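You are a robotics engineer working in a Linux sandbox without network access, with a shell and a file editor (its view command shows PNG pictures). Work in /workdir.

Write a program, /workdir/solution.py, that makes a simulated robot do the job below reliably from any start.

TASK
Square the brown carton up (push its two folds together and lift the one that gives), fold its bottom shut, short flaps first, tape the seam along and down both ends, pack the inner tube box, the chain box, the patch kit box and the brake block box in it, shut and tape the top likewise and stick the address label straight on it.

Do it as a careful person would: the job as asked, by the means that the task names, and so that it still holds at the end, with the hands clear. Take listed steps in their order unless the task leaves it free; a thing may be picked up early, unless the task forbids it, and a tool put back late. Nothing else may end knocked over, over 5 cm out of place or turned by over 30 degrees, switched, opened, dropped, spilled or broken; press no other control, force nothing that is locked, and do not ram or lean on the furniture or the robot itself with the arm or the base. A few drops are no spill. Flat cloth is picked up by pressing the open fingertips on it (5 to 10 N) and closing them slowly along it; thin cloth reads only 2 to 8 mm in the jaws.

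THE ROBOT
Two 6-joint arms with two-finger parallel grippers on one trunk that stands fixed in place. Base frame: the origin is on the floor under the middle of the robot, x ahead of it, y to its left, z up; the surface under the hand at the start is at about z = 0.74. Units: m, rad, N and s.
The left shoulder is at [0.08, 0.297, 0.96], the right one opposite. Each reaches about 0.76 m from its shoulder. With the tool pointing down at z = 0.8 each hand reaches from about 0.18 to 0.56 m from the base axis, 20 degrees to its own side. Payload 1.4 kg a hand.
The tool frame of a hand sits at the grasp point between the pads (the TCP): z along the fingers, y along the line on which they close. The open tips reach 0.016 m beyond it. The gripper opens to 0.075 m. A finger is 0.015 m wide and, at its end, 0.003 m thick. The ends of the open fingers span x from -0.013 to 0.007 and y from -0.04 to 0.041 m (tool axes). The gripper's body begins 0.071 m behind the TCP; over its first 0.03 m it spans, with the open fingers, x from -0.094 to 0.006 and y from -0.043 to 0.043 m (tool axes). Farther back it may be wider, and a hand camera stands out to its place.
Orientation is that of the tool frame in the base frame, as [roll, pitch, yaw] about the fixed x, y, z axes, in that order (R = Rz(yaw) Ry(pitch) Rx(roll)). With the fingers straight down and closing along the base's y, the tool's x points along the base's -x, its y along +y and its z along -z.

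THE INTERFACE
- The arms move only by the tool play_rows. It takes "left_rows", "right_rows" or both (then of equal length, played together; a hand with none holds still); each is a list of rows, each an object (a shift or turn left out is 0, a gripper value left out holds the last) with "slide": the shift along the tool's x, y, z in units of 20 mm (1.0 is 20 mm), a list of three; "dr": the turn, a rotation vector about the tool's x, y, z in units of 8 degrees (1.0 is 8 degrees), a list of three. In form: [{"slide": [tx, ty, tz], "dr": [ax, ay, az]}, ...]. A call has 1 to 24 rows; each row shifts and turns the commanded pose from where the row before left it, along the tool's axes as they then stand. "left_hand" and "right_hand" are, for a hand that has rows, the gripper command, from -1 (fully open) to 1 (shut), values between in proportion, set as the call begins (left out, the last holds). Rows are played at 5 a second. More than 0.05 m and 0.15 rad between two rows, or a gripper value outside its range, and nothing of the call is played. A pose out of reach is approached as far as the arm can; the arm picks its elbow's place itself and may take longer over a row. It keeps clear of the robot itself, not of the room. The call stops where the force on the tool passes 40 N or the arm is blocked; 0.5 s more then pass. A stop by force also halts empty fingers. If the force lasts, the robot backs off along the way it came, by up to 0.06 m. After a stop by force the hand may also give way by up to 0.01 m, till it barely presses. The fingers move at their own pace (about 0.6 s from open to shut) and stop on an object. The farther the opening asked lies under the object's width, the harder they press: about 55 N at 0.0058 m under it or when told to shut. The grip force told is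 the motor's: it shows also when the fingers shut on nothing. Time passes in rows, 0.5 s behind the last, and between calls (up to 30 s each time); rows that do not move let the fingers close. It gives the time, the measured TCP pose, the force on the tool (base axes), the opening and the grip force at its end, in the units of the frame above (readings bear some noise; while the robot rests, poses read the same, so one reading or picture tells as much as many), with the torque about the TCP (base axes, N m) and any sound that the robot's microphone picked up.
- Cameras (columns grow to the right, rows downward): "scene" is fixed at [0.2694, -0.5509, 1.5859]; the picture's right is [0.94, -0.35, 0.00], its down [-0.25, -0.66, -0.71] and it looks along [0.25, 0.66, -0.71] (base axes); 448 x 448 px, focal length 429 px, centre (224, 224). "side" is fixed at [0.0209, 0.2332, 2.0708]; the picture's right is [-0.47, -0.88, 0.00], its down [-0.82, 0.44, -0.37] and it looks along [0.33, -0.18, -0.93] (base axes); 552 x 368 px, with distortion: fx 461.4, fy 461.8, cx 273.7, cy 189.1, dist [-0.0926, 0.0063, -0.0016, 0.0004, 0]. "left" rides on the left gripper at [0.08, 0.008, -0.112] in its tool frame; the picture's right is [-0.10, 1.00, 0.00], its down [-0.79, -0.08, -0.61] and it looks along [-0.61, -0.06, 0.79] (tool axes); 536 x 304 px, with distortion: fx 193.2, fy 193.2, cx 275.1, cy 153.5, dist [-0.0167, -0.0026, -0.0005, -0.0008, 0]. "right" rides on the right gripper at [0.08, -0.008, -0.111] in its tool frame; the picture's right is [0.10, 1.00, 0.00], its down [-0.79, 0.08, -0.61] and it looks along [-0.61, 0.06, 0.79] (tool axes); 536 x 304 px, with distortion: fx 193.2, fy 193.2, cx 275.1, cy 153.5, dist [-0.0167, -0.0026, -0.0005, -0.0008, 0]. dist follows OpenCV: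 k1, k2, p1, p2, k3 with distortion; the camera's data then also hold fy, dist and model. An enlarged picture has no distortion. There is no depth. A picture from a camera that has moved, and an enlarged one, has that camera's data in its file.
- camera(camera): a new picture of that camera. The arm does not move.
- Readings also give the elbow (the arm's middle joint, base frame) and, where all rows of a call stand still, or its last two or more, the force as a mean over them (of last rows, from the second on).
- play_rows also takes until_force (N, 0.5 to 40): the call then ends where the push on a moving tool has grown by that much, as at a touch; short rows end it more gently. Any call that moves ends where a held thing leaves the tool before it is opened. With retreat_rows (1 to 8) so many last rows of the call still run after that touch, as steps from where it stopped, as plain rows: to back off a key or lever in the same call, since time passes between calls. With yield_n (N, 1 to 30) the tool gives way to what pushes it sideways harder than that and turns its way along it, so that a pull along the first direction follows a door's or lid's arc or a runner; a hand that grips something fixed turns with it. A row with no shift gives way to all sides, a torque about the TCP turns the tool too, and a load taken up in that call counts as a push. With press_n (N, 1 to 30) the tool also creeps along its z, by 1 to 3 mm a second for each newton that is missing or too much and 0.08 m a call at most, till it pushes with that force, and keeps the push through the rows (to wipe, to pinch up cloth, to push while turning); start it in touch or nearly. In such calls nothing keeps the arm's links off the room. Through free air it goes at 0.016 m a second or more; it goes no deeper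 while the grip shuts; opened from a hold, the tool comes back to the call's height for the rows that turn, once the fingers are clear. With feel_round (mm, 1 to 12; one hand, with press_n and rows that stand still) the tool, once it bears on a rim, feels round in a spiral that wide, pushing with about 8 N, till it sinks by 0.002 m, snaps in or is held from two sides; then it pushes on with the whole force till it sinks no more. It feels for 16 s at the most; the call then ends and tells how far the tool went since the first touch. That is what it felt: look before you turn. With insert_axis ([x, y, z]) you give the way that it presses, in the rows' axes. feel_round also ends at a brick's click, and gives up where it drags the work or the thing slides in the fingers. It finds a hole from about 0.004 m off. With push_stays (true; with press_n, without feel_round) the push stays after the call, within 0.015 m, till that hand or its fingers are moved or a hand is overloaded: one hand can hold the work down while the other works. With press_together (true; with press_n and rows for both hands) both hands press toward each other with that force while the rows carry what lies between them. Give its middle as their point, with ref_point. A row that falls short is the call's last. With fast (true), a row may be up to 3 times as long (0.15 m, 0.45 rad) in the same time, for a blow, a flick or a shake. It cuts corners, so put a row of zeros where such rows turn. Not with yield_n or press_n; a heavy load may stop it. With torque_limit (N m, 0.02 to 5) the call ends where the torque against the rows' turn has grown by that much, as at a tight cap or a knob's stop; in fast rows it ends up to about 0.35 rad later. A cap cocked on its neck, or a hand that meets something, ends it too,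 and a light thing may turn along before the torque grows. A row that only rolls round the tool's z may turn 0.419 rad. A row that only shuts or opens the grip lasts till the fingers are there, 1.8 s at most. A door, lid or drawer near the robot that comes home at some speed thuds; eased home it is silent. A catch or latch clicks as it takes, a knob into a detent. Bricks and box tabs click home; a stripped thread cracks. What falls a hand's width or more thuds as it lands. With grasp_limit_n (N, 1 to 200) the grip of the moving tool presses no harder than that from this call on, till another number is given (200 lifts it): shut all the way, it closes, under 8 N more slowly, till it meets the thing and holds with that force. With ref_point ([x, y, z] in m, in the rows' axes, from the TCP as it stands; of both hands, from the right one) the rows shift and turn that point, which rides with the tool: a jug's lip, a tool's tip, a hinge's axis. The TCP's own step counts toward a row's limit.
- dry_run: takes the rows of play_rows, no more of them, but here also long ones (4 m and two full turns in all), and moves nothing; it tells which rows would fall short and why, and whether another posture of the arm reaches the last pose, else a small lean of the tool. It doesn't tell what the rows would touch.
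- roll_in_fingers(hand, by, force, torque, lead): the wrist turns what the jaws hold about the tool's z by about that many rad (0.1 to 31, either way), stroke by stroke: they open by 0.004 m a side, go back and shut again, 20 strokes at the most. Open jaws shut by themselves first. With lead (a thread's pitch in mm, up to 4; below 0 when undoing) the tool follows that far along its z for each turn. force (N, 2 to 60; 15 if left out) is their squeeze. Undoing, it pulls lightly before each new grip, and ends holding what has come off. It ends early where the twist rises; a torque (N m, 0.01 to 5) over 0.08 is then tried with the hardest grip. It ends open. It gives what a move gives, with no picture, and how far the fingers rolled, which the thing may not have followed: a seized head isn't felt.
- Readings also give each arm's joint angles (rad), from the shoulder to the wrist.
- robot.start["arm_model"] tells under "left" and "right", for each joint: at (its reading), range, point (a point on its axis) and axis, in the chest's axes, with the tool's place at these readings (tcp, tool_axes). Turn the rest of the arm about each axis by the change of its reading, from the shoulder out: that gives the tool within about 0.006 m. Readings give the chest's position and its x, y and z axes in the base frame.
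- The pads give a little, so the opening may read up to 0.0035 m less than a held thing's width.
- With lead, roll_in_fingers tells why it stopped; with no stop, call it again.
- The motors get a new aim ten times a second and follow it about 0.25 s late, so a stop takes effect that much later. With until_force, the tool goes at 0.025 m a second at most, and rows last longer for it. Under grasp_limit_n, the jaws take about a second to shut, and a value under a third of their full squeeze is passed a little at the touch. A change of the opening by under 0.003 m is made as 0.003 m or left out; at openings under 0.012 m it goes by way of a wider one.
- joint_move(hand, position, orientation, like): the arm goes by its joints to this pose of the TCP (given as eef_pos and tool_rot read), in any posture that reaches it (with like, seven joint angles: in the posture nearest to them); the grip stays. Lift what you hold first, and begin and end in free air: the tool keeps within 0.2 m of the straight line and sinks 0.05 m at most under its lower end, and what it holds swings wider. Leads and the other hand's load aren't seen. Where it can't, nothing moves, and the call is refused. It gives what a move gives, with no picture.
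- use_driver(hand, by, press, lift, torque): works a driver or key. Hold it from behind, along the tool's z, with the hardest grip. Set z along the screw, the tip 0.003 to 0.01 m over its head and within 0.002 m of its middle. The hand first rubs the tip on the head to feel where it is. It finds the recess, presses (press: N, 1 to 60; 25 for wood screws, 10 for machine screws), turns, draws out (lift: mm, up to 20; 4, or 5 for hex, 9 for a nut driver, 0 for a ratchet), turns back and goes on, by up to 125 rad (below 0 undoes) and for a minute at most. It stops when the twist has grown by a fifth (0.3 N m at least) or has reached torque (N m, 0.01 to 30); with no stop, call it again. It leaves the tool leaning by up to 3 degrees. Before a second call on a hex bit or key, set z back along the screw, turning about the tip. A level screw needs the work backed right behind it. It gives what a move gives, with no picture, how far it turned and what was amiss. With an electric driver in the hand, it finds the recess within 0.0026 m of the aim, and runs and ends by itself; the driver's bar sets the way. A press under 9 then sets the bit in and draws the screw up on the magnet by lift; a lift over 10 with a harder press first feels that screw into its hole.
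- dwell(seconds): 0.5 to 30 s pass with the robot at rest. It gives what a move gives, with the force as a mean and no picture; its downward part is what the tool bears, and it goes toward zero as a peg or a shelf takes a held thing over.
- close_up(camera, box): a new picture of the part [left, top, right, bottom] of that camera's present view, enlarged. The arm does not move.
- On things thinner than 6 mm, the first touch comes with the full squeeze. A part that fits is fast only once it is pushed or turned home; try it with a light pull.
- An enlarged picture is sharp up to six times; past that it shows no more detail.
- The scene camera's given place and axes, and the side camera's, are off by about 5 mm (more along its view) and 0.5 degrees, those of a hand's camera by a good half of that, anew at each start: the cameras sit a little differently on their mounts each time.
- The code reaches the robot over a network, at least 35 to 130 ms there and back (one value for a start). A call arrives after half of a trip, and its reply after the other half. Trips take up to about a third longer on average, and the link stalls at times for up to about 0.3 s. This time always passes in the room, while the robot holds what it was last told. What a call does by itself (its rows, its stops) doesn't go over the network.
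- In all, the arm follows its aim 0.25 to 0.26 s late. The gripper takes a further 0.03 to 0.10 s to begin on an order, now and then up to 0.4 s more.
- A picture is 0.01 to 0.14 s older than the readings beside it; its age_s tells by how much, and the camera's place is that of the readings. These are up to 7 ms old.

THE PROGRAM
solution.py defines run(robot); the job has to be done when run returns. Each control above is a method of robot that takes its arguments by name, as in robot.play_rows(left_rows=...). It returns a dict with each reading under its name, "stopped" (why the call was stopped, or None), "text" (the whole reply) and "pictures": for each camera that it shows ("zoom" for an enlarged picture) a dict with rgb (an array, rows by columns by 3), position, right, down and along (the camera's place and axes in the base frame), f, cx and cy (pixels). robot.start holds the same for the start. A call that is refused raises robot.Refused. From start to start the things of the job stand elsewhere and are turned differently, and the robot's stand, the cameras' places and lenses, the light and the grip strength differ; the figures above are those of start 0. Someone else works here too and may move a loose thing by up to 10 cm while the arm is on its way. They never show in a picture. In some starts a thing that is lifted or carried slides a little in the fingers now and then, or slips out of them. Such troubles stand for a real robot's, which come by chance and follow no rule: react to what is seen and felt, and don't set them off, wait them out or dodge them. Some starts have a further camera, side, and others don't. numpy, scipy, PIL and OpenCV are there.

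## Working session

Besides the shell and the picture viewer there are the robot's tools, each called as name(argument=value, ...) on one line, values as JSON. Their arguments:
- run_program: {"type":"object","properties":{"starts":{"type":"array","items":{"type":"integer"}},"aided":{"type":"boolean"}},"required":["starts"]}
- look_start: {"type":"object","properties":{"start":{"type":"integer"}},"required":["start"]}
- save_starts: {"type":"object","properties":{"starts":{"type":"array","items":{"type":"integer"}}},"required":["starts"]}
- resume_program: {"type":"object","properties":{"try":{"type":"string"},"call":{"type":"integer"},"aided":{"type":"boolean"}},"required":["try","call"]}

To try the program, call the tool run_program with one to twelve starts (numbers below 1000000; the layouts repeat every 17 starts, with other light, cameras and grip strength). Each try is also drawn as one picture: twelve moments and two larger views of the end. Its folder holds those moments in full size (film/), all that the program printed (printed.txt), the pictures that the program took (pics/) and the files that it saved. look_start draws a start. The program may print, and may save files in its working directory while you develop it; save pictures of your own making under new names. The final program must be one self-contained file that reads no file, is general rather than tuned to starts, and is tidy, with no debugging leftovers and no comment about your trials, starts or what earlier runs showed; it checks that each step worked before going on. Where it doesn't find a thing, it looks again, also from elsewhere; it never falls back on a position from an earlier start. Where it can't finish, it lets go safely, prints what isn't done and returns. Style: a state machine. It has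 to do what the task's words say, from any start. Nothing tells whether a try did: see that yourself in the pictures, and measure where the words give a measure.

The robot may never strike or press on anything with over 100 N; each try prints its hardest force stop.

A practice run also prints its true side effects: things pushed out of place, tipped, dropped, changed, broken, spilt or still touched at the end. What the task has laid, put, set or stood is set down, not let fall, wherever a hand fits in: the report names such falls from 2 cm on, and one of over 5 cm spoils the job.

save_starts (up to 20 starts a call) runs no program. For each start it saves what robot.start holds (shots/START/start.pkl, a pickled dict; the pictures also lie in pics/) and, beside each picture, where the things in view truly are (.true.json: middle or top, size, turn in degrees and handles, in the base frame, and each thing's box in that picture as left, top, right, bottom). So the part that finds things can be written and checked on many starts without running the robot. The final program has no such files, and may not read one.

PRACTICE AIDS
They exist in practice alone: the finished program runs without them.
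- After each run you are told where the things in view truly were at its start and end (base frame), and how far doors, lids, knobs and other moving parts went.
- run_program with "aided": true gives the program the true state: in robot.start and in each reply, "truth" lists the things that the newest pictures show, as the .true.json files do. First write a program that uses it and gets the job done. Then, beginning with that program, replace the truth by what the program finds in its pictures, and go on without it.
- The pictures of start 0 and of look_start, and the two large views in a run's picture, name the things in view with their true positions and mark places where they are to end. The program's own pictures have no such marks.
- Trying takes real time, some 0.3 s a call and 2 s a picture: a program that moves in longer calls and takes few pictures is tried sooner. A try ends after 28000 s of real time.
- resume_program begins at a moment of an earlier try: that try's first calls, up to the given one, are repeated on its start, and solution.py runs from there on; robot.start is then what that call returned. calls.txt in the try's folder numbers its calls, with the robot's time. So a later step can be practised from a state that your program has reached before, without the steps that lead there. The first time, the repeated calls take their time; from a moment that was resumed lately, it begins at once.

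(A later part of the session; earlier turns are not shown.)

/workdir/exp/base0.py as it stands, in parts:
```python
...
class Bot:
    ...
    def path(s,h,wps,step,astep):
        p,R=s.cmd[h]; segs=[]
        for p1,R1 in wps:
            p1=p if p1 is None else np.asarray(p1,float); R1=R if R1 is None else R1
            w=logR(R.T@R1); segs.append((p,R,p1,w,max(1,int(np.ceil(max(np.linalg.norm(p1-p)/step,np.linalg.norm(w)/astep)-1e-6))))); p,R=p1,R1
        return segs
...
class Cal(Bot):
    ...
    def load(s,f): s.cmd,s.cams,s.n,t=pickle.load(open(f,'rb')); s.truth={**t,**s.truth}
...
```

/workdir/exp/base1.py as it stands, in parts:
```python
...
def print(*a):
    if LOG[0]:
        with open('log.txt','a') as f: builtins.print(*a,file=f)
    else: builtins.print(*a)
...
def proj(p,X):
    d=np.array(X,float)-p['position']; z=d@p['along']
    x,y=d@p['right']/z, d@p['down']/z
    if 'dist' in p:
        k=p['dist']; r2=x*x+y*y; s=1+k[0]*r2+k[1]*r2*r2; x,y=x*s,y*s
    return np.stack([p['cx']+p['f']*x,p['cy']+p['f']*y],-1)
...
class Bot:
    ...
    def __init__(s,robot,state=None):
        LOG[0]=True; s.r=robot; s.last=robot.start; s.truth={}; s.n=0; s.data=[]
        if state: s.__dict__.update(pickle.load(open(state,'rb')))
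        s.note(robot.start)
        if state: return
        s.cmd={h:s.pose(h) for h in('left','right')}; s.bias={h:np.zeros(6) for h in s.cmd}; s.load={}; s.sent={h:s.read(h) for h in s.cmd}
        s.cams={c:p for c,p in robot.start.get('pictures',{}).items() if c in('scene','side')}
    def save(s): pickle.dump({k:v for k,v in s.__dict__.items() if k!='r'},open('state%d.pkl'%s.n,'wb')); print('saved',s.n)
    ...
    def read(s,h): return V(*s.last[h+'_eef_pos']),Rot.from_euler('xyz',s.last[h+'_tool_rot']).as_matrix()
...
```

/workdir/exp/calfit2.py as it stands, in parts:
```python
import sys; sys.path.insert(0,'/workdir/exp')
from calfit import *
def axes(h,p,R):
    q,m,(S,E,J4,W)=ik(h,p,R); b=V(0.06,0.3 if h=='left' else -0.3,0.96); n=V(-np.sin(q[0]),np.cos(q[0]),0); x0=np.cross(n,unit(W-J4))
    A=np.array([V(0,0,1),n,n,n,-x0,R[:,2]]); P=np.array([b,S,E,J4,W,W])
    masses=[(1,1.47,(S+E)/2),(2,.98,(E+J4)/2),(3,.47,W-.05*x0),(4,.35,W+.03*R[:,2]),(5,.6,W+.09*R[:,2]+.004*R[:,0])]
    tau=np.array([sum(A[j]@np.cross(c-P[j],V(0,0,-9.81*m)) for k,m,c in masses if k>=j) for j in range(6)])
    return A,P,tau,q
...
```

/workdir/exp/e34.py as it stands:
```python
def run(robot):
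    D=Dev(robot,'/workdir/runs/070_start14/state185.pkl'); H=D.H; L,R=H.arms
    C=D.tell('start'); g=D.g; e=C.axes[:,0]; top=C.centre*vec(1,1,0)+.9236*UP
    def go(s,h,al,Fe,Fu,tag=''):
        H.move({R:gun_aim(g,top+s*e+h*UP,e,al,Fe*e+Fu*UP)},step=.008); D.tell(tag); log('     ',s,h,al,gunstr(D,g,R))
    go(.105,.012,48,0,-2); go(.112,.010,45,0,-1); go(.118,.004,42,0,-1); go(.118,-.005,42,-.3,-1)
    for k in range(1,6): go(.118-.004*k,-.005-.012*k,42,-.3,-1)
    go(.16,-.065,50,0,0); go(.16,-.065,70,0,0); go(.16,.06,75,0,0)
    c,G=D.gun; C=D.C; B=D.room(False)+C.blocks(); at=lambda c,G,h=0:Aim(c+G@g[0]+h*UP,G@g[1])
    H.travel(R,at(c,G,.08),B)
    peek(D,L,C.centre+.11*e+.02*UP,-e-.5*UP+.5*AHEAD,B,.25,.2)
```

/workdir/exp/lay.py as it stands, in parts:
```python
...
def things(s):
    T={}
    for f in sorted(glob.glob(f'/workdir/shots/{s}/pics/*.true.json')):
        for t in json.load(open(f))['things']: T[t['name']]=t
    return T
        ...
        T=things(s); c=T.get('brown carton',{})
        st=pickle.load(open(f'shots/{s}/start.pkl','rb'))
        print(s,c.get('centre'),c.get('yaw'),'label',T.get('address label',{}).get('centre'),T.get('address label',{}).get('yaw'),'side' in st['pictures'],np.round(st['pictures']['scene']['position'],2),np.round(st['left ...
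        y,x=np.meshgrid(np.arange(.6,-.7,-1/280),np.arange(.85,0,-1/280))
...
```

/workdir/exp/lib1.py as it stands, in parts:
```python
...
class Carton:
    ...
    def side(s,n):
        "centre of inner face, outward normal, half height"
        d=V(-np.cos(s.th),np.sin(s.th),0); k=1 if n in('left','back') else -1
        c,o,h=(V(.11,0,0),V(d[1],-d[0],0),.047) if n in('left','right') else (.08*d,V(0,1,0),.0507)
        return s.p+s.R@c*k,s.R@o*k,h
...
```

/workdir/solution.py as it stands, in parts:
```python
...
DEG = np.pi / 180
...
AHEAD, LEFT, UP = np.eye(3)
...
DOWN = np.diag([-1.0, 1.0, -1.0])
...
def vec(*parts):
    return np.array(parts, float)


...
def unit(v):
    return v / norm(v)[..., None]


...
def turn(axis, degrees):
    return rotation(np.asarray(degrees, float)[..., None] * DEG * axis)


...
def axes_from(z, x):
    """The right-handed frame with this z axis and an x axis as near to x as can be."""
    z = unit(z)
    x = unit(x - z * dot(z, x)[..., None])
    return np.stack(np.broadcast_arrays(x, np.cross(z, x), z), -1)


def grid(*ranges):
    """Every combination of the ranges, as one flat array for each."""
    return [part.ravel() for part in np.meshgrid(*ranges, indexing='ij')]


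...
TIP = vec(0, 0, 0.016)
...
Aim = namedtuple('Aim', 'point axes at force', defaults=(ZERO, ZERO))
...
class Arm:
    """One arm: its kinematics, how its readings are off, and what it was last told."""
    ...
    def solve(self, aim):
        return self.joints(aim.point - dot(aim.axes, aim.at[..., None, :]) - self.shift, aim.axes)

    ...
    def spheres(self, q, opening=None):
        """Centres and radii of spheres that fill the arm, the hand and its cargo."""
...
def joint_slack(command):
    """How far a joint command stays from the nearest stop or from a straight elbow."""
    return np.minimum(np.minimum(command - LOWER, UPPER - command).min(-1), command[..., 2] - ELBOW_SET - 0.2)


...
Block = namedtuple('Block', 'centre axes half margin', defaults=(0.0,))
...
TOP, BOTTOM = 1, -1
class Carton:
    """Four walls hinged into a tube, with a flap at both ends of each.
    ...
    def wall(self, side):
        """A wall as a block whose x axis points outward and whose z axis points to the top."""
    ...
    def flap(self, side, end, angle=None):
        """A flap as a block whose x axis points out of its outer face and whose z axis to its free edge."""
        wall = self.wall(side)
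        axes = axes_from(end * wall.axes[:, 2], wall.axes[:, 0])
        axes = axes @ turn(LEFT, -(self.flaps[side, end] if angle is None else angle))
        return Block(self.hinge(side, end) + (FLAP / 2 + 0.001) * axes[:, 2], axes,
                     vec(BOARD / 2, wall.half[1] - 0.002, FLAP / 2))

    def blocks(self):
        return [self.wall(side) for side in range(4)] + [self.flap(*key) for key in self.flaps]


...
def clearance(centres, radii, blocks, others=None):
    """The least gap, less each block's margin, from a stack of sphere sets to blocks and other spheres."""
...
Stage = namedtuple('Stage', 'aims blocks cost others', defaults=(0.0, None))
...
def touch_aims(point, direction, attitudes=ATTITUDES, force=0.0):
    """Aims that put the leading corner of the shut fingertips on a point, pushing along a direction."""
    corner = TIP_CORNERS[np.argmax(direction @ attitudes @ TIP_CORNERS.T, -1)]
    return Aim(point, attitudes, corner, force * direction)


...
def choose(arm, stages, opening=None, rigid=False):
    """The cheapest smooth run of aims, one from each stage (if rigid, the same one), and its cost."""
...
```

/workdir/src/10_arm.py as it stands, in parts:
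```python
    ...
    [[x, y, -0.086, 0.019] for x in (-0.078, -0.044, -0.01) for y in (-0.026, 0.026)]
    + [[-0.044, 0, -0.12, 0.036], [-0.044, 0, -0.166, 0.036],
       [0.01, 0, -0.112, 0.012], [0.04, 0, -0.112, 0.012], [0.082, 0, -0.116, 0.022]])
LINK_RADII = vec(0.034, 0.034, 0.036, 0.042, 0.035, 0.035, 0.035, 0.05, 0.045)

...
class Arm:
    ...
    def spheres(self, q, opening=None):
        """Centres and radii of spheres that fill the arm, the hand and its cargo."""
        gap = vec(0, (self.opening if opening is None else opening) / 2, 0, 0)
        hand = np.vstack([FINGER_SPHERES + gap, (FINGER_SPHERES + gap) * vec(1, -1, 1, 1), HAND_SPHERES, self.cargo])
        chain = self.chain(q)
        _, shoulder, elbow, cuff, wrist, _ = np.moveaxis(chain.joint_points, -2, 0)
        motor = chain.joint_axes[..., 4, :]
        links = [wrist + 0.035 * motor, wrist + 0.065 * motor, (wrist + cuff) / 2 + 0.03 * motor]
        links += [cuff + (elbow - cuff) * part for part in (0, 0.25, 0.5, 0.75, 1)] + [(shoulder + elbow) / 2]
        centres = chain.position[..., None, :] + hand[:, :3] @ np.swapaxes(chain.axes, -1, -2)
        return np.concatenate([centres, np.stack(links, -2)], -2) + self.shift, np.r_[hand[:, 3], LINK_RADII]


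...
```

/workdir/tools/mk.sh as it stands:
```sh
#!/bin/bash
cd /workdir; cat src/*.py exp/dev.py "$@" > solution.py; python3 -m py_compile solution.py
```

```bash
cd /workdir && sed -n '/^def run/,$p' runs/010_start14/solution.py; for r in 011 014 015 016; do echo "--- $r"; sed -n '/^def run/,$p' runs/${r}_start14/solution.py | head -14 | cut -c1-260; grep -v "^#[0-9]* [0-9 ]*[lr] \[" runs/${r}_start14/log.txt | cut -c1-120 | head -24; done
```

```text
def run(robot):
    b=Bot(robot)
    RL=lambda t:Rx(-t*D)@DOWN; RR=lambda t:Rx(t*D)@DOWN
    x=.397; z=.745
    b.go(left=tip((x,.082,.85),RL(15)),right=tip((x,-.32,.85),RR(15)),lg=0,rg=0)
    for tl,tr,zl,zr,F in ((12,12,.7405,.741,14),(23,23,.7405,.743,14),(35,23,.7415,.746,9),(35,23,.7415,.746,15)):
        c=b.truth['brown carton']['centre']; x=c[0]-.003; y=c[1]
        b.go(left=[tip((x,y+.117,z),RL(tl)) for z in(.76,zl)],right=[tip((x,y-.277,z),RR(tr)) for z in(.76,zr)],step=.015)
        b.go(left=[tip((x,y+.11,zl),RL(tl),(0,-f,0)) for f in (2,F)],right=[tip((x,y-.27,zr),RR(tr),(0,f,0)) for f in (2,F)],step=.004); b.show((tl,tr,zl,zr,F)); b.carton()
        for dz in (.006,.015,.03):
            b.go(right=tip((x,y-.27,zr+dz),RR(tr),(0,F,0)),step=.003); b.show(dz,['right']); b.carton()
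            if b.truth['brown carton left wall']['now']>6: break
        if b.truth['brown carton left wall']['now']>6: break
        b.go(right=tip((x,y-.27,zr),RR(tr),(0,F,0)),step=.006)
        b.go(left=tip((x,y+.115,zl),RL(tl)),right=tip((x,y-.275,zr),RR(tr)),step=.006)
    b.look()
    b.save()
--- 011
def run(robot):
    b=Bot(robot,'/workdir/runs/010_start14/state28.pkl')
    RL=lambda t:Rx(-t*D)@DOWN; RR=lambda t:Rx(t*D)@DOWN
    x=.409; y=-.042
    def at(a,F,tl=35):
        r=.16; u=unit([0,.22+r*np.cos(a*D),-r*np.sin(a*D)]); 
        b.go(left=tip((x,y+.11,.742),RL(tl),(0,-F*u[1],0)),right=tip((x,y-.11-r*np.cos(a*D),.7415+r*np.sin(a*D)),RR(23),F*u),step=.008); b.show(a); b.carton()
    for a,F in((15,7),(25,4),(40,3),(55,2.5),(70,2.5),(80,2.5),(90,2.5)): at(a,F)
    b.look(); b.save()
    p=b.cmd['right'][0]
    b.go(right=(p+V(0,-.05,.01),None),step=.008); b.carton()
    b.go(right=(p+V(0,-.12,.02),None),step=.008); b.carton()
    b.call('dwell',seconds=10); b.carton()
    b.call('dwell',seconds=20); b.carton(); b.look(); b.save()
#29  C [0.416, -0.043, 0.744] -90.0 1 Wb=168.3 Wl=11.7 Wr=11.7
#30  C [0.415, -0.041, 0.751] -90.0 5 Wb=168.3 Wl=11.7 Wr=11.7
#31  C [0.416, -0.039, 0.754] -90.0 7 Wb=160.6 Wl=19.4 Wr=19.4
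#32  C [0.415, -0.039, 0.743] -90.0 0 Wb=128.9 Wl=51.1 Wr=51.1
#33  C [0.415, -0.04, 0.742] -90.0 0 Wb=112.1 Wl=67.9 Wr=67.9
#34  C [0.415, -0.04, 0.743] -90.0 0 Wb=100.3 Wl=79.8 Wr=79.7
#35  C [0.414, -0.042, 0.743] -90.0 0 Wb=89.8 Wl=90.2 Wr=90.2
saved 37
#38  C [0.413, -0.043, 0.75] -91.0 4 Wb=111 Wl=69 Wr=69
#39  C [0.412, -0.046, 0.742] -91.0 0 Tf=0.7 Wb=150.7 Wl=29.3 Wr=29.3
#40  C [0.412, -0.046, 0.742] -91.0 0 Tf=0.7 Wb=150.7 Wl=29.3 Wr=29.3
#41  C [0.412, -0.046, 0.742] -91.0 0 Tf=0.7 Wb=150.7 Wl=29.3 Wr=29.3
saved 43
--- 014
def run(robot):
    b=Bot(robot,'/workdir/runs/011_start14/state37.pkl')
    RL=lambda t:Rx(-t*D)@DOWN; RR=lambda t:Rx(t*D)@DOWN
    x=.409; y=-.042; tl=35
    def at(a,F=0):
        r=.16; u=unit([0,.22+r*np.cos(a*D),-r*np.sin(a*D)]); 
        b.go(left=tip((x,y+.11,.744),RL(tl),(0,-F*u[1],0)),right=tip((x,y-.113-r*np.cos(a*D),.7415+r*np.sin(a*D)),RR(23),F*u),step=.008); b.carton(a)
    for a in(85,80,70,60,50,40,30): at(a)
    for a in(45,60,75,90): at(a,2)
    b.call('dwell',seconds=30)
    for a in(80,70,60,50,40,30): at(a)
    for a in(45,60,75,90): at(a,2)
    y=-.14; at(90,2); tl=55; at(90,2); b.save()
    for a in(100,110,120): at(a,2.5); b.show()
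#38 85 C [0.414, -0.042, 0.743] -90.0 0 Wb=95.2 Wl=84.8 Wr=84.8
#39 80 C [0.413, -0.042, 0.743] -90.0 0 Wb=100.3 Wl=79.7 Wr=79.7
#40 70 C [0.412, -0.042, 0.743] -91.0 0 Wb=111.3 Wl=68.7 Wr=68.7
#41 60 C [0.412, -0.042, 0.742] -91.0 0 Wb=149.9 Wl=30.1 Wr=30.1
#42 50 C [0.412, -0.042, 0.742] -91.0 0 Wb=149.9 Wl=30.1 Wr=30.1
#43 40 C [0.412, -0.042, 0.742] -91.0 0 Wb=149.9 Wl=30.1 Wr=30.1
#44 30 C [0.412, -0.042, 0.742] -91.0 0 Wb=150.5 Wl=29.5 Wr=29.5
#45 45 C [0.413, -0.045, 0.743] -91.0 0 Wb=150.8 Wl=29.2 Wr=29.2
#46 60 C [0.412, -0.046, 0.742] -90.0 0 Wb=150.8 Wl=29.2 Wr=29.2
#47 75 C [0.413, -0.046, 0.742] -91.0 0 Wb=150.9 Wl=29.1 Wr=29.1
#48 90 C [0.413, -0.046, 0.742] -91.0 0 Wb=150.9 Wl=29.1 Wr=29.1
#50 80 C [0.413, -0.047, 0.742] -91.0 0 Wb=150.9 Wl=29.1 Wr=29.1
#51 70 C [0.413, -0.047, 0.742] -91.0 0 Wb=150.9 Wl=29.1 Wr=29.1
#52 60 C [0.413, -0.047, 0.742] -91.0 0 Wb=150.9 Wl=29.1 Wr=29.1
#53 50 C [0.413, -0.047, 0.742] -91.0 0 Wb=150.9 Wl=29.1 Wr=29.1
#54 40 C [0.413, -0.047, 0.742] -91.0 0 Wb=150.9 Wl=29.1 Wr=29.1
#55 30 C [0.413, -0.047, 0.742] -91.0 0 Wb=150.9 Wl=29.1 Wr=29.1
#56 45 C [0.414, -0.047, 0.742] -91.0 0 Wb=151.1 Wl=28.9 Wr=28.9
#57 60 C [0.414, -0.048, 0.742] -91.0 0 Wb=151.1 Wl=28.9 Wr=28.9
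#58 75 C [0.413, -0.048, 0.742] -91.0 0 Wb=151.1 Wl=28.9 Wr=28.9
#59 90 C [0.413, -0.048, 0.742] -91.0 0 Wb=151.1 Wl=28.9 Wr=28.9
#60 90 C [0.417, -0.14, 0.742] -88.0 0 Wb=153.6 Wl=26.4 Wr=26.4
#61 90 C [0.417, -0.14, 0.742] -88.0 0 Wb=153.7 Wl=26.3 Wr=26.3
saved 61
--- 015
def run(robot):
    b=Bot(robot,'/workdir/runs/011_start14/state37.pkl')
    RL=lambda t:Rx(-t*D)@DOWN; RR=lambda t:Rx(t*D)@DOWN
    x=.409; y=-.042; tl=35
    def at(a,F=0):
        r=.16; u=unit([0,.22+r*np.cos(a*D),-r*np.sin(a*D)]); 
        b.go(left=tip((x,y+.11,.746),RL(tl),(0,-F*u[1],0)),right=tip((x,y-.113-r*np.cos(a*D),.7415+r*np.sin(a*D)-.015),RR(23),F*u),step=.008); b.carton(a)
    for a in(88,80,70,60,50,40,30): at(a)
    for a in(45,60,75,90): at(a,1)
    b.call('dwell',seconds=30)
    for a in(80,70,60,50,40): at(a)
    for a in(60,75,90): at(a,1)
    y=-.14; at(90,1); tl=55; at(90,1); b.save()
    for a in(100,110,120): at(a,2.5); b.show()
#38 88 C [0.414, -0.042, 0.743] -90.0 1 Wb=87.7 Wl=92.3 Wr=92.3
#39 80 C [0.414, -0.042, 0.743] -90.0 0 Wb=94.9 Wl=85.1 Wr=85.1
#40 70 C [0.413, -0.042, 0.742] -90.0 0 Wb=108.3 Wl=71.7 Wr=71.7
#41 60 C [0.413, -0.04, 0.742] -90.0 0 Wb=126 Wl=54 Wr=54
#42 50 C [0.412, -0.039, 0.742] -90.0 0 Wb=136.3 Wl=43.7 Wr=43.7
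#43 40 C [0.412, -0.039, 0.742] -90.0 0 Wb=145.9 Wl=34.1 Wr=34.1
#44 30 C [0.412, -0.039, 0.742] -90.0 0 Wb=155.3 Wl=24.7 Wr=24.7
#45 45 C [0.412, -0.038, 0.742] -90.0 0 Wb=143.5 Wl=36.5 Wr=36.5
#46 60 C [0.412, -0.037, 0.742] -90.0 0 Wb=129.7 Wl=50.3 Wr=50.3
#47 75 C [0.412, -0.037, 0.743] -90.0 0 Wb=112.2 Wl=67.8 Wr=67.8
#48 90 C [0.412, -0.037, 0.743] -90.0 1 Wb=87.6 Wl=92.4 Wr=92.4
#50 80 C [0.411, -0.038, 0.743] -90.0 1 Wb=95.4 Wl=84.6 Wr=84.6
#51 70 C [0.411, -0.038, 0.743] -90.0 0 Wb=110.4 Wl=69.7 Wr=69.6
#52 60 C [0.411, -0.038, 0.742] -90.0 0 Wb=125.5 Wl=54.5 Wr=54.5
#53 50 C [0.411, -0.037, 0.742] -90.0 0 Wb=136.1 Wl=43.9 Wr=43.9
#54 40 C [0.411, -0.037, 0.742] -90.0 0 Wb=146 Wl=34 Wr=34
#55 60 C [0.411, -0.037, 0.742] -90.0 0 Wb=129.6 Wl=50.4 Wr=50.4
#56 75 C [0.411, -0.036, 0.743] -90.0 0 Wb=113.2 Wl=66.8 Wr=66.8
#57 90 C [0.411, -0.036, 0.743] -90.0 1 Wb=86.5 Wl=93.5 Wr=93.5
#58 90 C [0.41, -0.132, 0.744] -91.0 1 Wb=85.5 Wl=94.6 Wr=94.6
#59 90 C [0.41, -0.132, 0.743] -91.0 1 Wb=86 Wl=94 Wr=94
saved 59
#60 100 C [0.411, -0.137, 0.744] -91.0 1 Wb=74.4 Wl=105.6 Wr=105.6
#61 110 C [0.411, -0.139, 0.745] -91.0 1 Wb=63.1 Wl=116.9 Wr=116.9
--- 016
def run(robot):
    b=Bot(robot,'/workdir/runs/015_start14/state59.pkl')
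    RL=lambda t:Rx(-t*D)@DOWN; RR=lambda t:Rx(t*D)@DOWN
    x=.409; y=-.135
    def at(a,r=.148):
        b.go(right=tip((x,y-.11-r*np.cos(a*D)-.006*np.sin(a*D),.7435+r*np.sin(a*D)-.006*np.cos(a*D)),RR(23)),step=.008); b.carton(a); b.show('',['right'])
    at(100); at(110)
    b.go(left=(b.cmd['left'][0]+V(0,.02,.02),None)); b.carton()
    b.go(left=(b.cmd['left'][0]+V(0,.16,.16),RL(20))); b.carton()
    for a in(120,130,140,145): at(a)
    b.look()
    for a in(130,110,100,90,80,70): at(a)
    b.go(right=(b.cmd['right'][0]+V(0,-.03,0),None)); b.carton()
    b.save()
#60 100 C [0.411, -0.135, 0.743] -92.0 1 Wb=77.8 Wl=102.2 Wr=102.2
#61 110 C [0.411, -0.136, 0.744] -92.0 1 Wb=69.3 Wl=110.7 Wr=110.7
#62  C [0.411, -0.137, 0.742] -92.0 0 Wb=69.9 Wl=110.1 Wr=110.1
#63  C [0.411, -0.137, 0.742] -92.0 0 Wb=69.9 Wl=110.1 Wr=110.1
#64 120 C [0.411, -0.137, 0.742] -92.0 0 Wb=60.5 Wl=119.5 Wr=119.5
#65 130 C [0.411, -0.136, 0.742] -92.0 0 Wb=52 Wl=128 Wr=128
#66 140 C [0.411, -0.131, 0.742] -92.0 0 Wb=45 Wl=135 Wr=135
#67 145 C [0.41, -0.117, 0.742] -92.0 0 Wb=45 Wl=135 Wr=135
#70 130 C [0.41, -0.116, 0.742] -92.0 0 Wb=55.3 Wl=124.7 Wr=124.7
#71 110 C [0.41, -0.116, 0.742] -92.0 0 Wb=76.7 Wl=103.3 Wr=103.3
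#72 100 C [0.41, -0.116, 0.742] -92.0 0 Wb=86.8 Wl=93.2 Wr=93.2
#73 90 C [0.41, -0.116, 0.742] -92.0 0 Wb=94 Wl=86 Wr=86
#74 80 C [0.41, -0.116, 0.742] -92.0 0 Wb=94.2 Wl=85.8 Wr=85.8
#75 70 C [0.41, -0.116, 0.742] -92.0 0 Wb=94.2 Wl=85.8 Wr=85.8
#76  C [0.41, -0.116, 0.742] -92.0 0 Wb=94.2 Wl=85.8 Wr=85.8
saved 76
```

```bash
cd /workdir && cat > /tmp/fl.py <<'EOF'
import sys; sys.path.insert(0,'/workdir')
from solution import *
L,R=Arm('left'),Arm('right'); I=np.eye(3)
room=[Block(vec(.7,0,.64),I,vec(.5,1,.1),.003),Block(vec(-.1,0,.45),I,vec(.235,.42,.45),.015),Block(vec(.4,.57,1),I,vec(1,.1,1),.03)]
def cone(n,leans):
    le,az,ro=grid(leans,np.arange(0,360,10),np.arange(0,360,10))
    return axes_from(n,UP+.1*AHEAD)@turn(UP,az)@turn(LEFT,le)@turn(UP,ro)
def carry_plan(arm,poses,side,F):
    C=poses[0]; w=C.wall(side); u=unit(C.centre-w.centre); A=cone(u,[54,60,66]); A=A[np.abs(A[:,:,0]@u+.05)<.2]; st=[]
    p=w.centre; at=touch_aims(p,u,A).at
    for c,gap in [(C,.025)]+[(c,0) for c in poses]+[(poses[-1],.025)]:
        M=c.axes@C.axes.T
        st.append(Stage(Aim(c.centre+M@(p-C.centre-gap*u),M@A,at,M@u*F*(gap==0)),room))
    return choose(arm,st,0,True)[1]
for c in((.34,-.12),(.40,-.1),(.46,-.12)):
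  for name,z0,z1,y0,y1 in(('erect',.824,.871,90,135),('erect',.824,.871,115,135),('erect',.824,.871,90,120),('flip1',.871,.824,135,90),('flip1',.871,.824,150,90),('flip1',.871,.824,120,90),('flip2',.824,.805,90,135),('flip2',.824,.805,90,90)):
    o=[]
    for sg in(1,-1):
        poses=[Carton(vec(*c,z0+(z1-z0)*k+.05*np.sin(k*np.pi)),turn(UP,y0+(y1-y0)*k)@turn(AHEAD,sg*90*k),90) for k in np.linspace(0,1,5)]
        o.append([round(float(carry_plan(a,poses,s,8)),1) for a,s in((L,0),(R,2))])
    print(c,name,y0,y1,o)
EOF
time python3 /tmp/fl.py
```

```text
(0.34, -0.12) erect 90 135 [[0.0, 187.4], [79.2, 0.0]]
(0.34, -0.12) erect 115 135 [[0.3, 162.6], [0.2, 0.8]]
(0.34, -0.12) erect 90 120 [[0.0, 184.1], [78.7, 0.0]]
(0.34, -0.12) flip1 135 90 [[81.4, 0.0], [0.0, 187.0]]
(0.34, -0.12) flip1 150 90 [[154.6, 0.0], [60.2, 191.6]]
(0.34, -0.12) flip1 120 90 [[79.6, 0.0], [0.0, 183.7]]
(0.34, -0.12) flip2 90 135 [[0.0, 182.8], [109.4, 0.1]]
(0.34, -0.12) flip2 90 90 [[0.0, 0.8], [0.0, 1.2]]
(0.4, -0.1) erect 90 135 [[0.0, 185.1], [59.9, 0.2]]
(0.4, -0.1) erect 115 135 [[0.0, 181.8], [0.0, 0.9]]
(0.4, -0.1) erect 90 120 [[0.0, 181.7], [0.0, 0.0]]
(0.4, -0.1) flip1 135 90 [[59.8, 0.2], [0.0, 184.4]]
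(0.4, -0.1) flip1 150 90 [[150.0, 0.4], [0.1, 185.9]]
(0.4, -0.1) flip1 120 90 [[0.0, 0.0], [0.0, 182.8]]
(0.4, -0.1) flip2 90 135 [[0.0, 180.8], [62.2, 0.9]]
(0.4, -0.1) flip2 90 90 [[0.0, 0.5], [0.0, 1.0]]
(0.46, -0.12) erect 90 135 [[0.0, 184.3], [0.0, 1.0]]
(0.46, -0.12) erect 115 135 [[0.0, 182.3], [0.0, 156.1]]
(0.46, -0.12) erect 90 120 [[0.0, 181.6], [0.0, 0.0]]
(0.46, -0.12) flip1 135 90 [[0.0, 0.6], [0.0, 184.5]]
(0.46, -0.12) flip1 150 90 [[136.1, 0.5], [0.0, 185.5]]
(0.46, -0.12) flip1 120 90 [[0.0, 0.0], [0.0, 182.1]]
(0.46, -0.12) flip2 90 135 [[0.0, 180.6], [65.8, 69.7]]
(0.46, -0.12) flip2 90 90 [[0.2, 2.2], [66.3, 72.1]]
real	0m2.427s
user	0m2.406s
sys	0m0.112s
```

```bash
cd /workdir && cat > /tmp/pk.py <<'EOF'
import sys; sys.path.insert(0,'/workdir')
from solution import *
L,R=Arm('left'),Arm('right'); I=np.eye(3); rnd=np.random.default_rng(0)
for hd in(140,):
  C=Carton(vec(.42,-.1,.7925),turn(UP,hd),90); B=C.blocks()[:4]+[C.flap(s,TOP) for s in range(4)]
  for name,size in(('tube',(.11,.052,.042)),('chain',(.088,.054,.03)),('patch',(.068,.04,.024))):
    n=300000; xy=rnd.uniform(-1,1,(n,2))*vec(.09,.06); yaw=rnd.uniform(-60,60,n)+180*rnd.integers(0,2,n); lean=rnd.uniform(-35,35,n); side=rnd.uniform(-15,15,n)
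    A=C.axes@turn(UP,yaw)@turn(AHEAD,side)@turn(LEFT,lean)@DOWN
    p=C.centre+xy@C.axes[:,:2].T; p[:,2]=.747+size[2]-.014+.005+size[1]/2*np.abs(np.sin(side*DEG))
    aim=Aim(p,A,TIP); q=L.solve(aim); ok=joint_slack(q)>.1
    gap=np.full(n,-1.); gap[ok]=clearance(*L.spheres(q[ok],size[1]+.008),B)
    print(hd,name,'best gap',gap.max())
    for y in np.arange(-.06,.06,.012):
        print(' '.join('%3d'%(1e3*gap[(np.abs(xy[:,0]-x-.006)<.006)&(np.abs(xy[:,1]-y-.006)<.006)].max()) for x in np.arange(-.09,.09,.012)))
    for x in np.arange(-.06,.061,.02):
        m=np.where(np.abs(xy[:,0]-x)<.006)[0]; i=m[gap[m].argmax()]; print('  x %.2f y %.3f yaw %.0f lean %.0f side %.0f gap %.3f'%(x,xy[i,1],yaw[i],lean[i],side[i],gap[i]),(q[i]/DEG).round())
EOF
time python3 /tmp/pk.py
```

```text
140 tube best gap 0.008966139674186708
-11   0  -8  -7  -6  -5  -1  -4  -3  -3  -1  -3  -3  -3  -4
-10 -10   0  -1   3  -1  -2  -4  -3  -2  -2  -1  -2  -2  -5
-10   0   4   6   3   0   0   0   1   0   1   0   0   0  -1
 -7   2   5   5   4   0   0   0   1   1   1   1   0   0   1
 -4   0   8   7   2   0  -2   0   1   1   1   0   0   1   1
 -5   1   8   7   7   2  -2   0   1   1   1   2   0   0   0
 -6   5   8   7   6   3   1   0   0   1   1   1   1   1   0
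 -9  -2   0   5   7   0   0  -1  -1   0   0   1   0   0   0
-12  -8  -2   0   3  -1   0  -2  -3  -2  -2  -1  -1  -1  -1
-13  -9 -11 -10  -9  -9  -8  -9  -3  -4  -3  -3  -5  -1  -2
  x -0.06 y 0.016 yaw 180 lean -34 side -9 gap 0.009 [-47.  61.  59.  25.  -4. -11.]
  x -0.04 y -0.002 yaw 159 lean -27 side 1 gap 0.007 [-47.  64.  50.  39.  -5.  14.]
  x -0.02 y 0.022 yaw 153 lean -22 side -7 gap 0.004 [-47.  70.  36.  55. -14.  17.]
  x 0.00 y -0.017 yaw 174 lean -25 side 12 gap 0.001 [-51.  52.  73.  30.  13.   1.]
  x 0.02 y 0.014 yaw 179 lean -18 side -3 gap 0.002 [-49.  56.  63.  42.  -0.  -8.]
  x 0.04 y 0.002 yaw 185 lean -6 side 1 gap 0.002 [-49.  66.  43.  65.   3. -13.]
  x 0.06 y 0.019 yaw 196 lean 2 side -3 gap 0.001 [-48.  72.  34.  75.  -4. -24.]
140 chain best gap 0.00796102347970009
-12 -11 -11 -10  -8  -9  -4  -2  -3  -2  -3  -5  -4  -4  -4
-12  -6   0   0  -1  -1  -5  -2  -4  -2  -2  -2  -2  -4  -3
 -7   4   4   4   4   1  -2  -1   0   0   0   0   0  -1  -2
 -5   4   7   7   1   0  -1   0   0   1   1   1   0   0   0
 -7   3   7   7   5   3   0   0   0   1   1   1   0   0   0
 -4   1   7   6   4   3   1   0   0   1   1   1   1   0   0
 -7  -1   4   7   7   4  -1   0   0   0   1   0   0   0   0
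 -8  -2   6   2   2   0   4  -3   0   1   0   2   0  -2   0
-11 -11  -7   2   0   0  -3  -3  -1  -2  -1  -2  -1  -1  -3
-10 -10  -9 -10  -8  -9  -7  -8  -3  -3  -2  -2  -5  -3  -4
  x -0.06 y -0.022 yaw 186 lean -33 side 13 gap 0.008 [-51.  65.  52.  32.  20.  -7.]
  x -0.04 y 0.013 yaw 155 lean -26 side -5 gap 0.007 [-46.  67.  46.  43. -13.  16.]
  x -0.02 y 0.033 yaw 150 lean -24 side -14 gap 0.004 [-45.  72.  36.  55. -22.  19.]
  x 0.00 y -0.001 yaw 190 lean -28 side 5 gap 0.000 [-52.  53.  73.  29.  14. -17.]
  x 0.02 y 0.009 yaw 177 lean -19 side -13 gap 0.002 [-45.  56.  67.  37. -12.  -6.]
  x 0.04 y 0.024 yaw 184 lean -7 side -10 gap 0.002 [-47.  64.  49.  57.  -8. -12.]
  x 0.06 y 0.004 yaw 185 lean 2 side -4 gap 0.002 [-47.  74.  32.  75.  -5. -12.]
140 patch best gap 0.010576344907283784
-12 -10  -9 -11  -9  -6  -2  -3  -4  -5  -2  -3  -4  -5  -6
-10  -5   2  -3  -5   1  -1  -1   0  -2  -1   0   0   0   0
 -4   0   7   8   6   3  -1   0   1   0   1   1   0   0   0
 -6   4   7   7   5   3  -1   0   0   1   2   1   1   0   0
 -4   2   8   8   7   0  -1   0   1   1   1   2   1   0   1
 -5   2   9   8   6   4  -2   0   1   1   1   2   0   1   0
 -8   8  10   8   7   2   2  -1   1   1   1   1   1   0   0
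 -2   1   6   6   5   5   0   0   0   0   1   0   0   0   0
 -6  -7   2   1   1   4   0  -2   0   1  -1   0  -2   0  -1
-12 -12  -6 -10  -7  -2  -5  -5  -3  -3  -3  -3  -2  -5  -4
  x -0.06 y 0.014 yaw 198 lean -35 side -15 gap 0.011 [-48.  59.  69.  15.   3. -29.]
  x -0.04 y -0.001 yaw 205 lean -26 side -5 gap 0.009 [-48.  66.  49.  40.  10. -33.]
  x -0.02 y 0.034 yaw 154 lean -24 side -15 gap 0.006 [-45.  73.  35.  52. -21.  13.]
  x 0.00 y -0.004 yaw 179 lean -28 side 2 gap 0.000 [-49.  52.  78.  22.   5.  -6.]
  x 0.02 y -0.010 yaw 177 lean -19 side 11 gap 0.002 [-51.  58.  64.  40.  13.  -5.]
  x 0.04 y -0.006 yaw 183 lean -5 side -2 gap 0.002 [-47.  67.  47.  61.  -1. -10.]
  x 0.06 y -0.007 yaw 172 lean 1 side -10 gap 0.002 [-45.  75.  32.  75. -10.   4.]
real	0m3.570s
user	0m4.859s
sys	0m0.514s
```

```bash
cd /workdir && python3 - <<'EOF'
import re
s=open('src/10_arm.py').read()
s=s.replace("""    + [[-0.044, 0, -0.12, 0.036], [-0.044, 0, -0.166, 0.036],
       [0.01, 0, -0.112, 0.012], [0.04, 0, -0.112, 0.012], [0.082, 0, -0.116, 0.022]])""","""    + [[x, 0, -0.112, 0.011] for x in (0.002, 0.019, 0.036, 0.053)]
    + [[-0.044, 0, -0.12, 0.036], [-0.044, 0, -0.166, 0.036], [0.082, 0, -0.116, 0.022]])""")
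open('src/10_arm.py','w').write(s)
s=open('/tmp/pk.py').read()
s=s.replace("for hd in(140,):","for hd,fs,fl,up in((140,0,0,.012),(140,-35,0,.008),(140,0,-35,.008)):").replace("[C.flap(s,TOP) for","[C.flap(s,TOP,fl if s%2 else fs) for").replace("-.014+.005","-.013+up").replace("('tube',(.11,.052,.042)),('chain',(.088,.054,.03)),('patch',(.068,.04,.024))","('chain',(.088,.054,.03)),")
open('/tmp/pk.py','w').write(s)
EOF
tools/mk.sh exp/lib2.py exp/e34.py; python3 /tmp/pk.py; python3 -c "
import cv2;im=cv2.imread('shots/0/pics/000_scene.png')[0:190,20:200];a=cv2.imread('shots/10/pics/000_scene.png')[0:190,120:420];cv2.imwrite('view/a.png',cv2.resize(cv2.hconcat([im,a]),None,fx=2,fy=2))"
```

```text
140 chain best gap 0.008250383764505386
-11 -10 -10  -6  -8  -5  -5  -6  -6  -7  -7  -6  -6  -7  -8
-11 -10   0  -1   2  -1  -4  -7  -6  -5  -6  -6  -5  -5  -7
-10   0   4   5   5   0  -5  -5  -5  -4  -3  -3  -4  -4  -4
 -7   2   5   5   4   0  -3  -4  -4  -4  -4  -4  -4  -4  -4
 -5   0   8   7   1   0  -3  -4  -4  -4  -3  -4  -5  -4  -4
 -5   1   7   6   7   1  -3  -4  -4  -3  -4  -4  -4  -4  -4
 -6   5   7   6   6   3   1  -3  -4  -3  -4  -4  -4  -4  -4
 -9  -3   0   5   7   0   0  -5  -4  -4  -4  -4  -4  -4  -4
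-13  -8  -2  -1   2  -1   0  -6  -5  -5  -6  -4  -5  -4  -5
-13 -10 -11 -10  -9  -9  -6  -9  -6  -6  -6  -7  -7  -6  -5
  x -0.06 y -0.009 yaw 179 lean -28 side 8 gap 0.008 [-49.  68.  44.  41.  11.  -4.]
  x -0.04 y 0.001 yaw 154 lean -26 side 4 gap 0.007 [-47.  64.  52.  38.  -4.  18.]
  x -0.02 y 0.022 yaw 153 lean -22 side -7 gap 0.003 [-47.  71.  37.  54. -14.  17.]
  x 0.00 y 0.014 yaw 146 lean -19 side -6 gap -0.003 [-47.  70.  37.  59. -13.  24.]
  x 0.02 y 0.000 yaw 184 lean -11 side -7 gap -0.004 [-46.  62.  52.  53.  -5. -11.]
  x 0.04 y 0.011 yaw 174 lean -4 side -9 gap -0.004 [-47.  71.  34.  70.  -9.  -1.]
  x 0.06 y 0.013 yaw 179 lean -5 side -8 gap -0.004 [-47.  62.  53.  59.  -8.  -7.]
140 chain best gap 0.013246919184923173
-11 -11 -11 -10  -8  -6  -8  -7  -6  -8  -5  -2   0   1  -3
-10  -1   0   0  -1   2  -5  -4  -5  -5  -1   2  -1  -3  -4
 -3   6   7   8   8   4   0   3   2   5  -1   0   4   2  -4
  8  12  13  11   8   8   6   5   5   2   3  -1   0   0   0
  5  12  10   8   9   7  10   6   2   5   0  -2   0   0  -3
  7  10  11  11  10  10   6   5   6   3   1  -2  -1   0  -1
  8  10  12  12  12   7   6   7   6   5   2   2   6  -1   0
  3   6  10   9   8   7   4   4   2   6   6   3   8   4   2
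 -7  -2   4   2   0   0  -3  -1  -5  -3   7   5   3   5  -1
-10 -10  -6  -9  -8 -10  -7  -8  -8  -7  -6  -5   0  -2  -4
  x -0.06 y -0.021 yaw 194 lean -32 side 14 gap 0.013 [-51.  72.  37.  46.  24. -16.]
  x -0.04 y 0.017 yaw 159 lean -27 side -11 gap 0.013 [-45.  69.  42.  45. -17.  10.]
  x -0.02 y 0.009 yaw 201 lean -16 side -6 gap 0.010 [-47.  73.  32.  58.   3. -29.]
  x 0.00 y 0.016 yaw 207 lean -12 side -10 gap 0.008 [-47.  65.  49.  51.  -1. -35.]
  x 0.02 y 0.033 yaw 207 lean -3 side -14 gap 0.006 [-46.  66.  46.  58. -10. -34.]
  x 0.04 y 0.038 yaw 214 lean 6 side -13 gap 0.008 [-45.  70.  40.  67. -13. -39.]
  x 0.06 y 0.036 yaw 210 lean 10 side -12 gap 0.009 [-45.  72.  37.  73. -15. -33.]
140 chain best gap 0.01067752143740654
  4   6   7   5   6   1   8   3   8   5   3  -2  -5  -4  -7
 -8   7   8   7  10   1   6   9   4   1   1   0  -4  -5  -5
 -6   0   6   7   5   5   7   5   5   2   3   1  -1  -4  -4
 -6   2   7   7   5   6   5   2   4  -4  -4  -3  -3  -2  -4
 -5   0   7   7   6   5   6   5   3  -3  -1  -3  -2  -4  -4
 -6   1   8   7   7   8   6   1   0   0  -2  -2  -1  -4  -4
 -8   7  10   8   7   7   4   7  -1   1   0   1  -4  -2  -4
 -2  -1   4   6   5  10   7   8   3   2   0   3   2  -3  -4
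 -6  -8   0   1   2   6   4   2  10   5  -1   0  -2  -3  -4
-10  -9  -5  -6  -5  -1  -3   2   5   3   4   1  -5  -4   0
  x -0.06 y 0.014 yaw 198 lean -35 side -15 gap 0.011 [-48.  58.  68.  17.   3. -29.]
  x -0.04 y -0.047 yaw 60 lean 17 side 6 gap 0.011 [-51.  65.  53.  51.  14. 110.]
  x -0.02 y 0.027 yaw 221 lean -9 side -13 gap 0.010 [-47.  73.  32.  59.  -2. -48.]
  x 0.00 y -0.039 yaw 57 lean 11 side 6 gap 0.010 [-51.  55.  70.  45.   8. 112.]
  x 0.02 y -0.052 yaw 124 lean 9 side 13 gap 0.006 [-51.  73.  34.  70.  15.  44.]
  x 0.04 y 0.058 yaw 238 lean 20 side -15 gap 0.004 [-43.  70.  43.  64. -25. -58.]
  x 0.06 y 0.035 yaw 237 lean 5 side 1 gap 0.002 [-47.  71.  38.  75.  -4. -64.]
```

View /workdir/view/a.png

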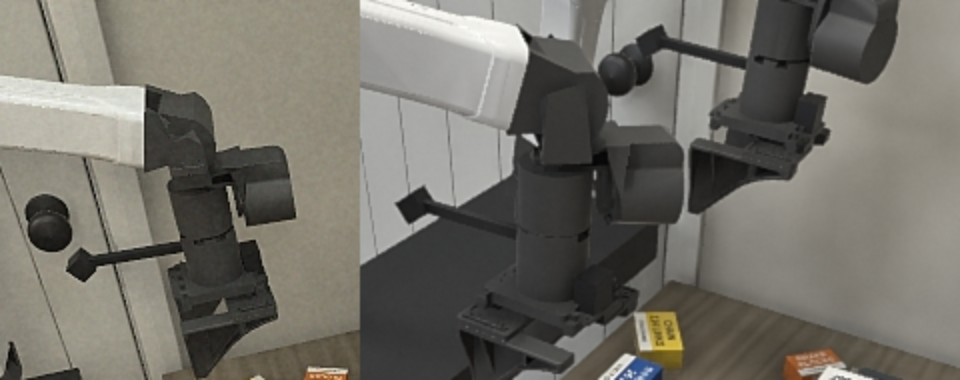

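```bash
cd /workdir
python3 - <<'EOF'
s=open('src/10_arm.py').read()
s=s.replace("[[x, 0, -0.112, 0.011] for x in (0.002, 0.019, 0.036, 0.053)]","[[x, 0, -0.116, 0.009] for x in (-0.002, 0.014, 0.03, 0.046, 0.062)]")
s=s.replace("[[-0.044, 0, -0.12, 0.036], [-0.044, 0, -0.166, 0.036], [0.082, 0, -0.116, 0.022]]","[[-0.044, 0, -0.12, 0.033], [-0.044, 0, -0.16, 0.033], [0.086, 0, -0.12, 0.019]]")
s=s.replace("LINK_RADII = vec(0.034, 0.034,","LINK_RADII = vec(0.032, 0.032,").replace("wrist + 0.065 * motor","wrist + 0.062 * motor")
open('src/10_arm.py','w').write(s)
EOF
cat > /tmp/l2.py <<'EOF'
import sys; sys.path.insert(0,'/workdir/exp')
from lay import *
T=things(14)
for n in('address label','label feeder','brown carton inside','inner tube box'): print(T.get(n))
print(things(0)['red tape gun'])
from base1 import proj
ims=[]
for s in range(17):
    st=pickle.load(open(f'shots/{s}/start.pkl','rb'))
    if 'side' not in st['pictures']: continue
    y,x=np.meshgrid(np.arange(.7,-1.0,-1/220),np.arange(1.0,-.1,-1/220))
    p=st['pictures']['side']; p={k:(np.array(v) if isinstance(v,list) else v) for k,v in p.items()}
    m=proj(p,np.stack([x,y,0*x+.745],-1)).astype(np.float32)
    im=cv2.remap(p['rgb'],m[...,0],m[...,1],cv2.INTER_LINEAR); cv2.putText(im,str(s),(2,15),0,.5,(255,255,0))
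    for yy in(.3,0,-.3,-.6): cv2.circle(im,(int((.7-yy)*220),int((1-.4)*220)),2,(0,255,0),-1)
    ims.append(im)
print(len(ims)); ims+=[0*im]*3
cv2.imwrite('view/a.png',np.vstack([np.hstack(ims[i:i+4]) for i in range(0,len(ims)-3,4)])[...,::-1])
EOF
python3 /tmp/l2.py
```

```text
{'name': 'address label', 'centre': [0.575, 0.19, 0.815], 'size': [0.076, 0.114, 0.0], 'yaw': -90.0, 'tilt': 0, 'foot_top_z': [0.814, 0.816], 'box': [342, 169, 386, 219]}
None
{'name': 'brown carton inside', 'top': [0.355, -0.04, 0.823], 'size': [0.208, 0.148], 'yaw': -90.0}
{'name': 'inner tube box', 'centre': [0.32, 0.155, 0.761], 'size': [0.11, 0.052, 0.042], 'yaw': 2.0, 'tilt': 0, 'foot_top_z': [0.74, 0.782], 'box': [288, 109, 323, 151]}
{'name': 'red tape gun', 'centre': [0.498, -0.383, 0.769], 'size': [0.307, 0.125, 0.058], 'yaw': 5.0, 'tilt': 0, 'foot_top_z': [0.74, 0.798], 'handles': [[0.407, -0.408, 0.769]], 'box': [344, 90, 408, 172]}
17
```

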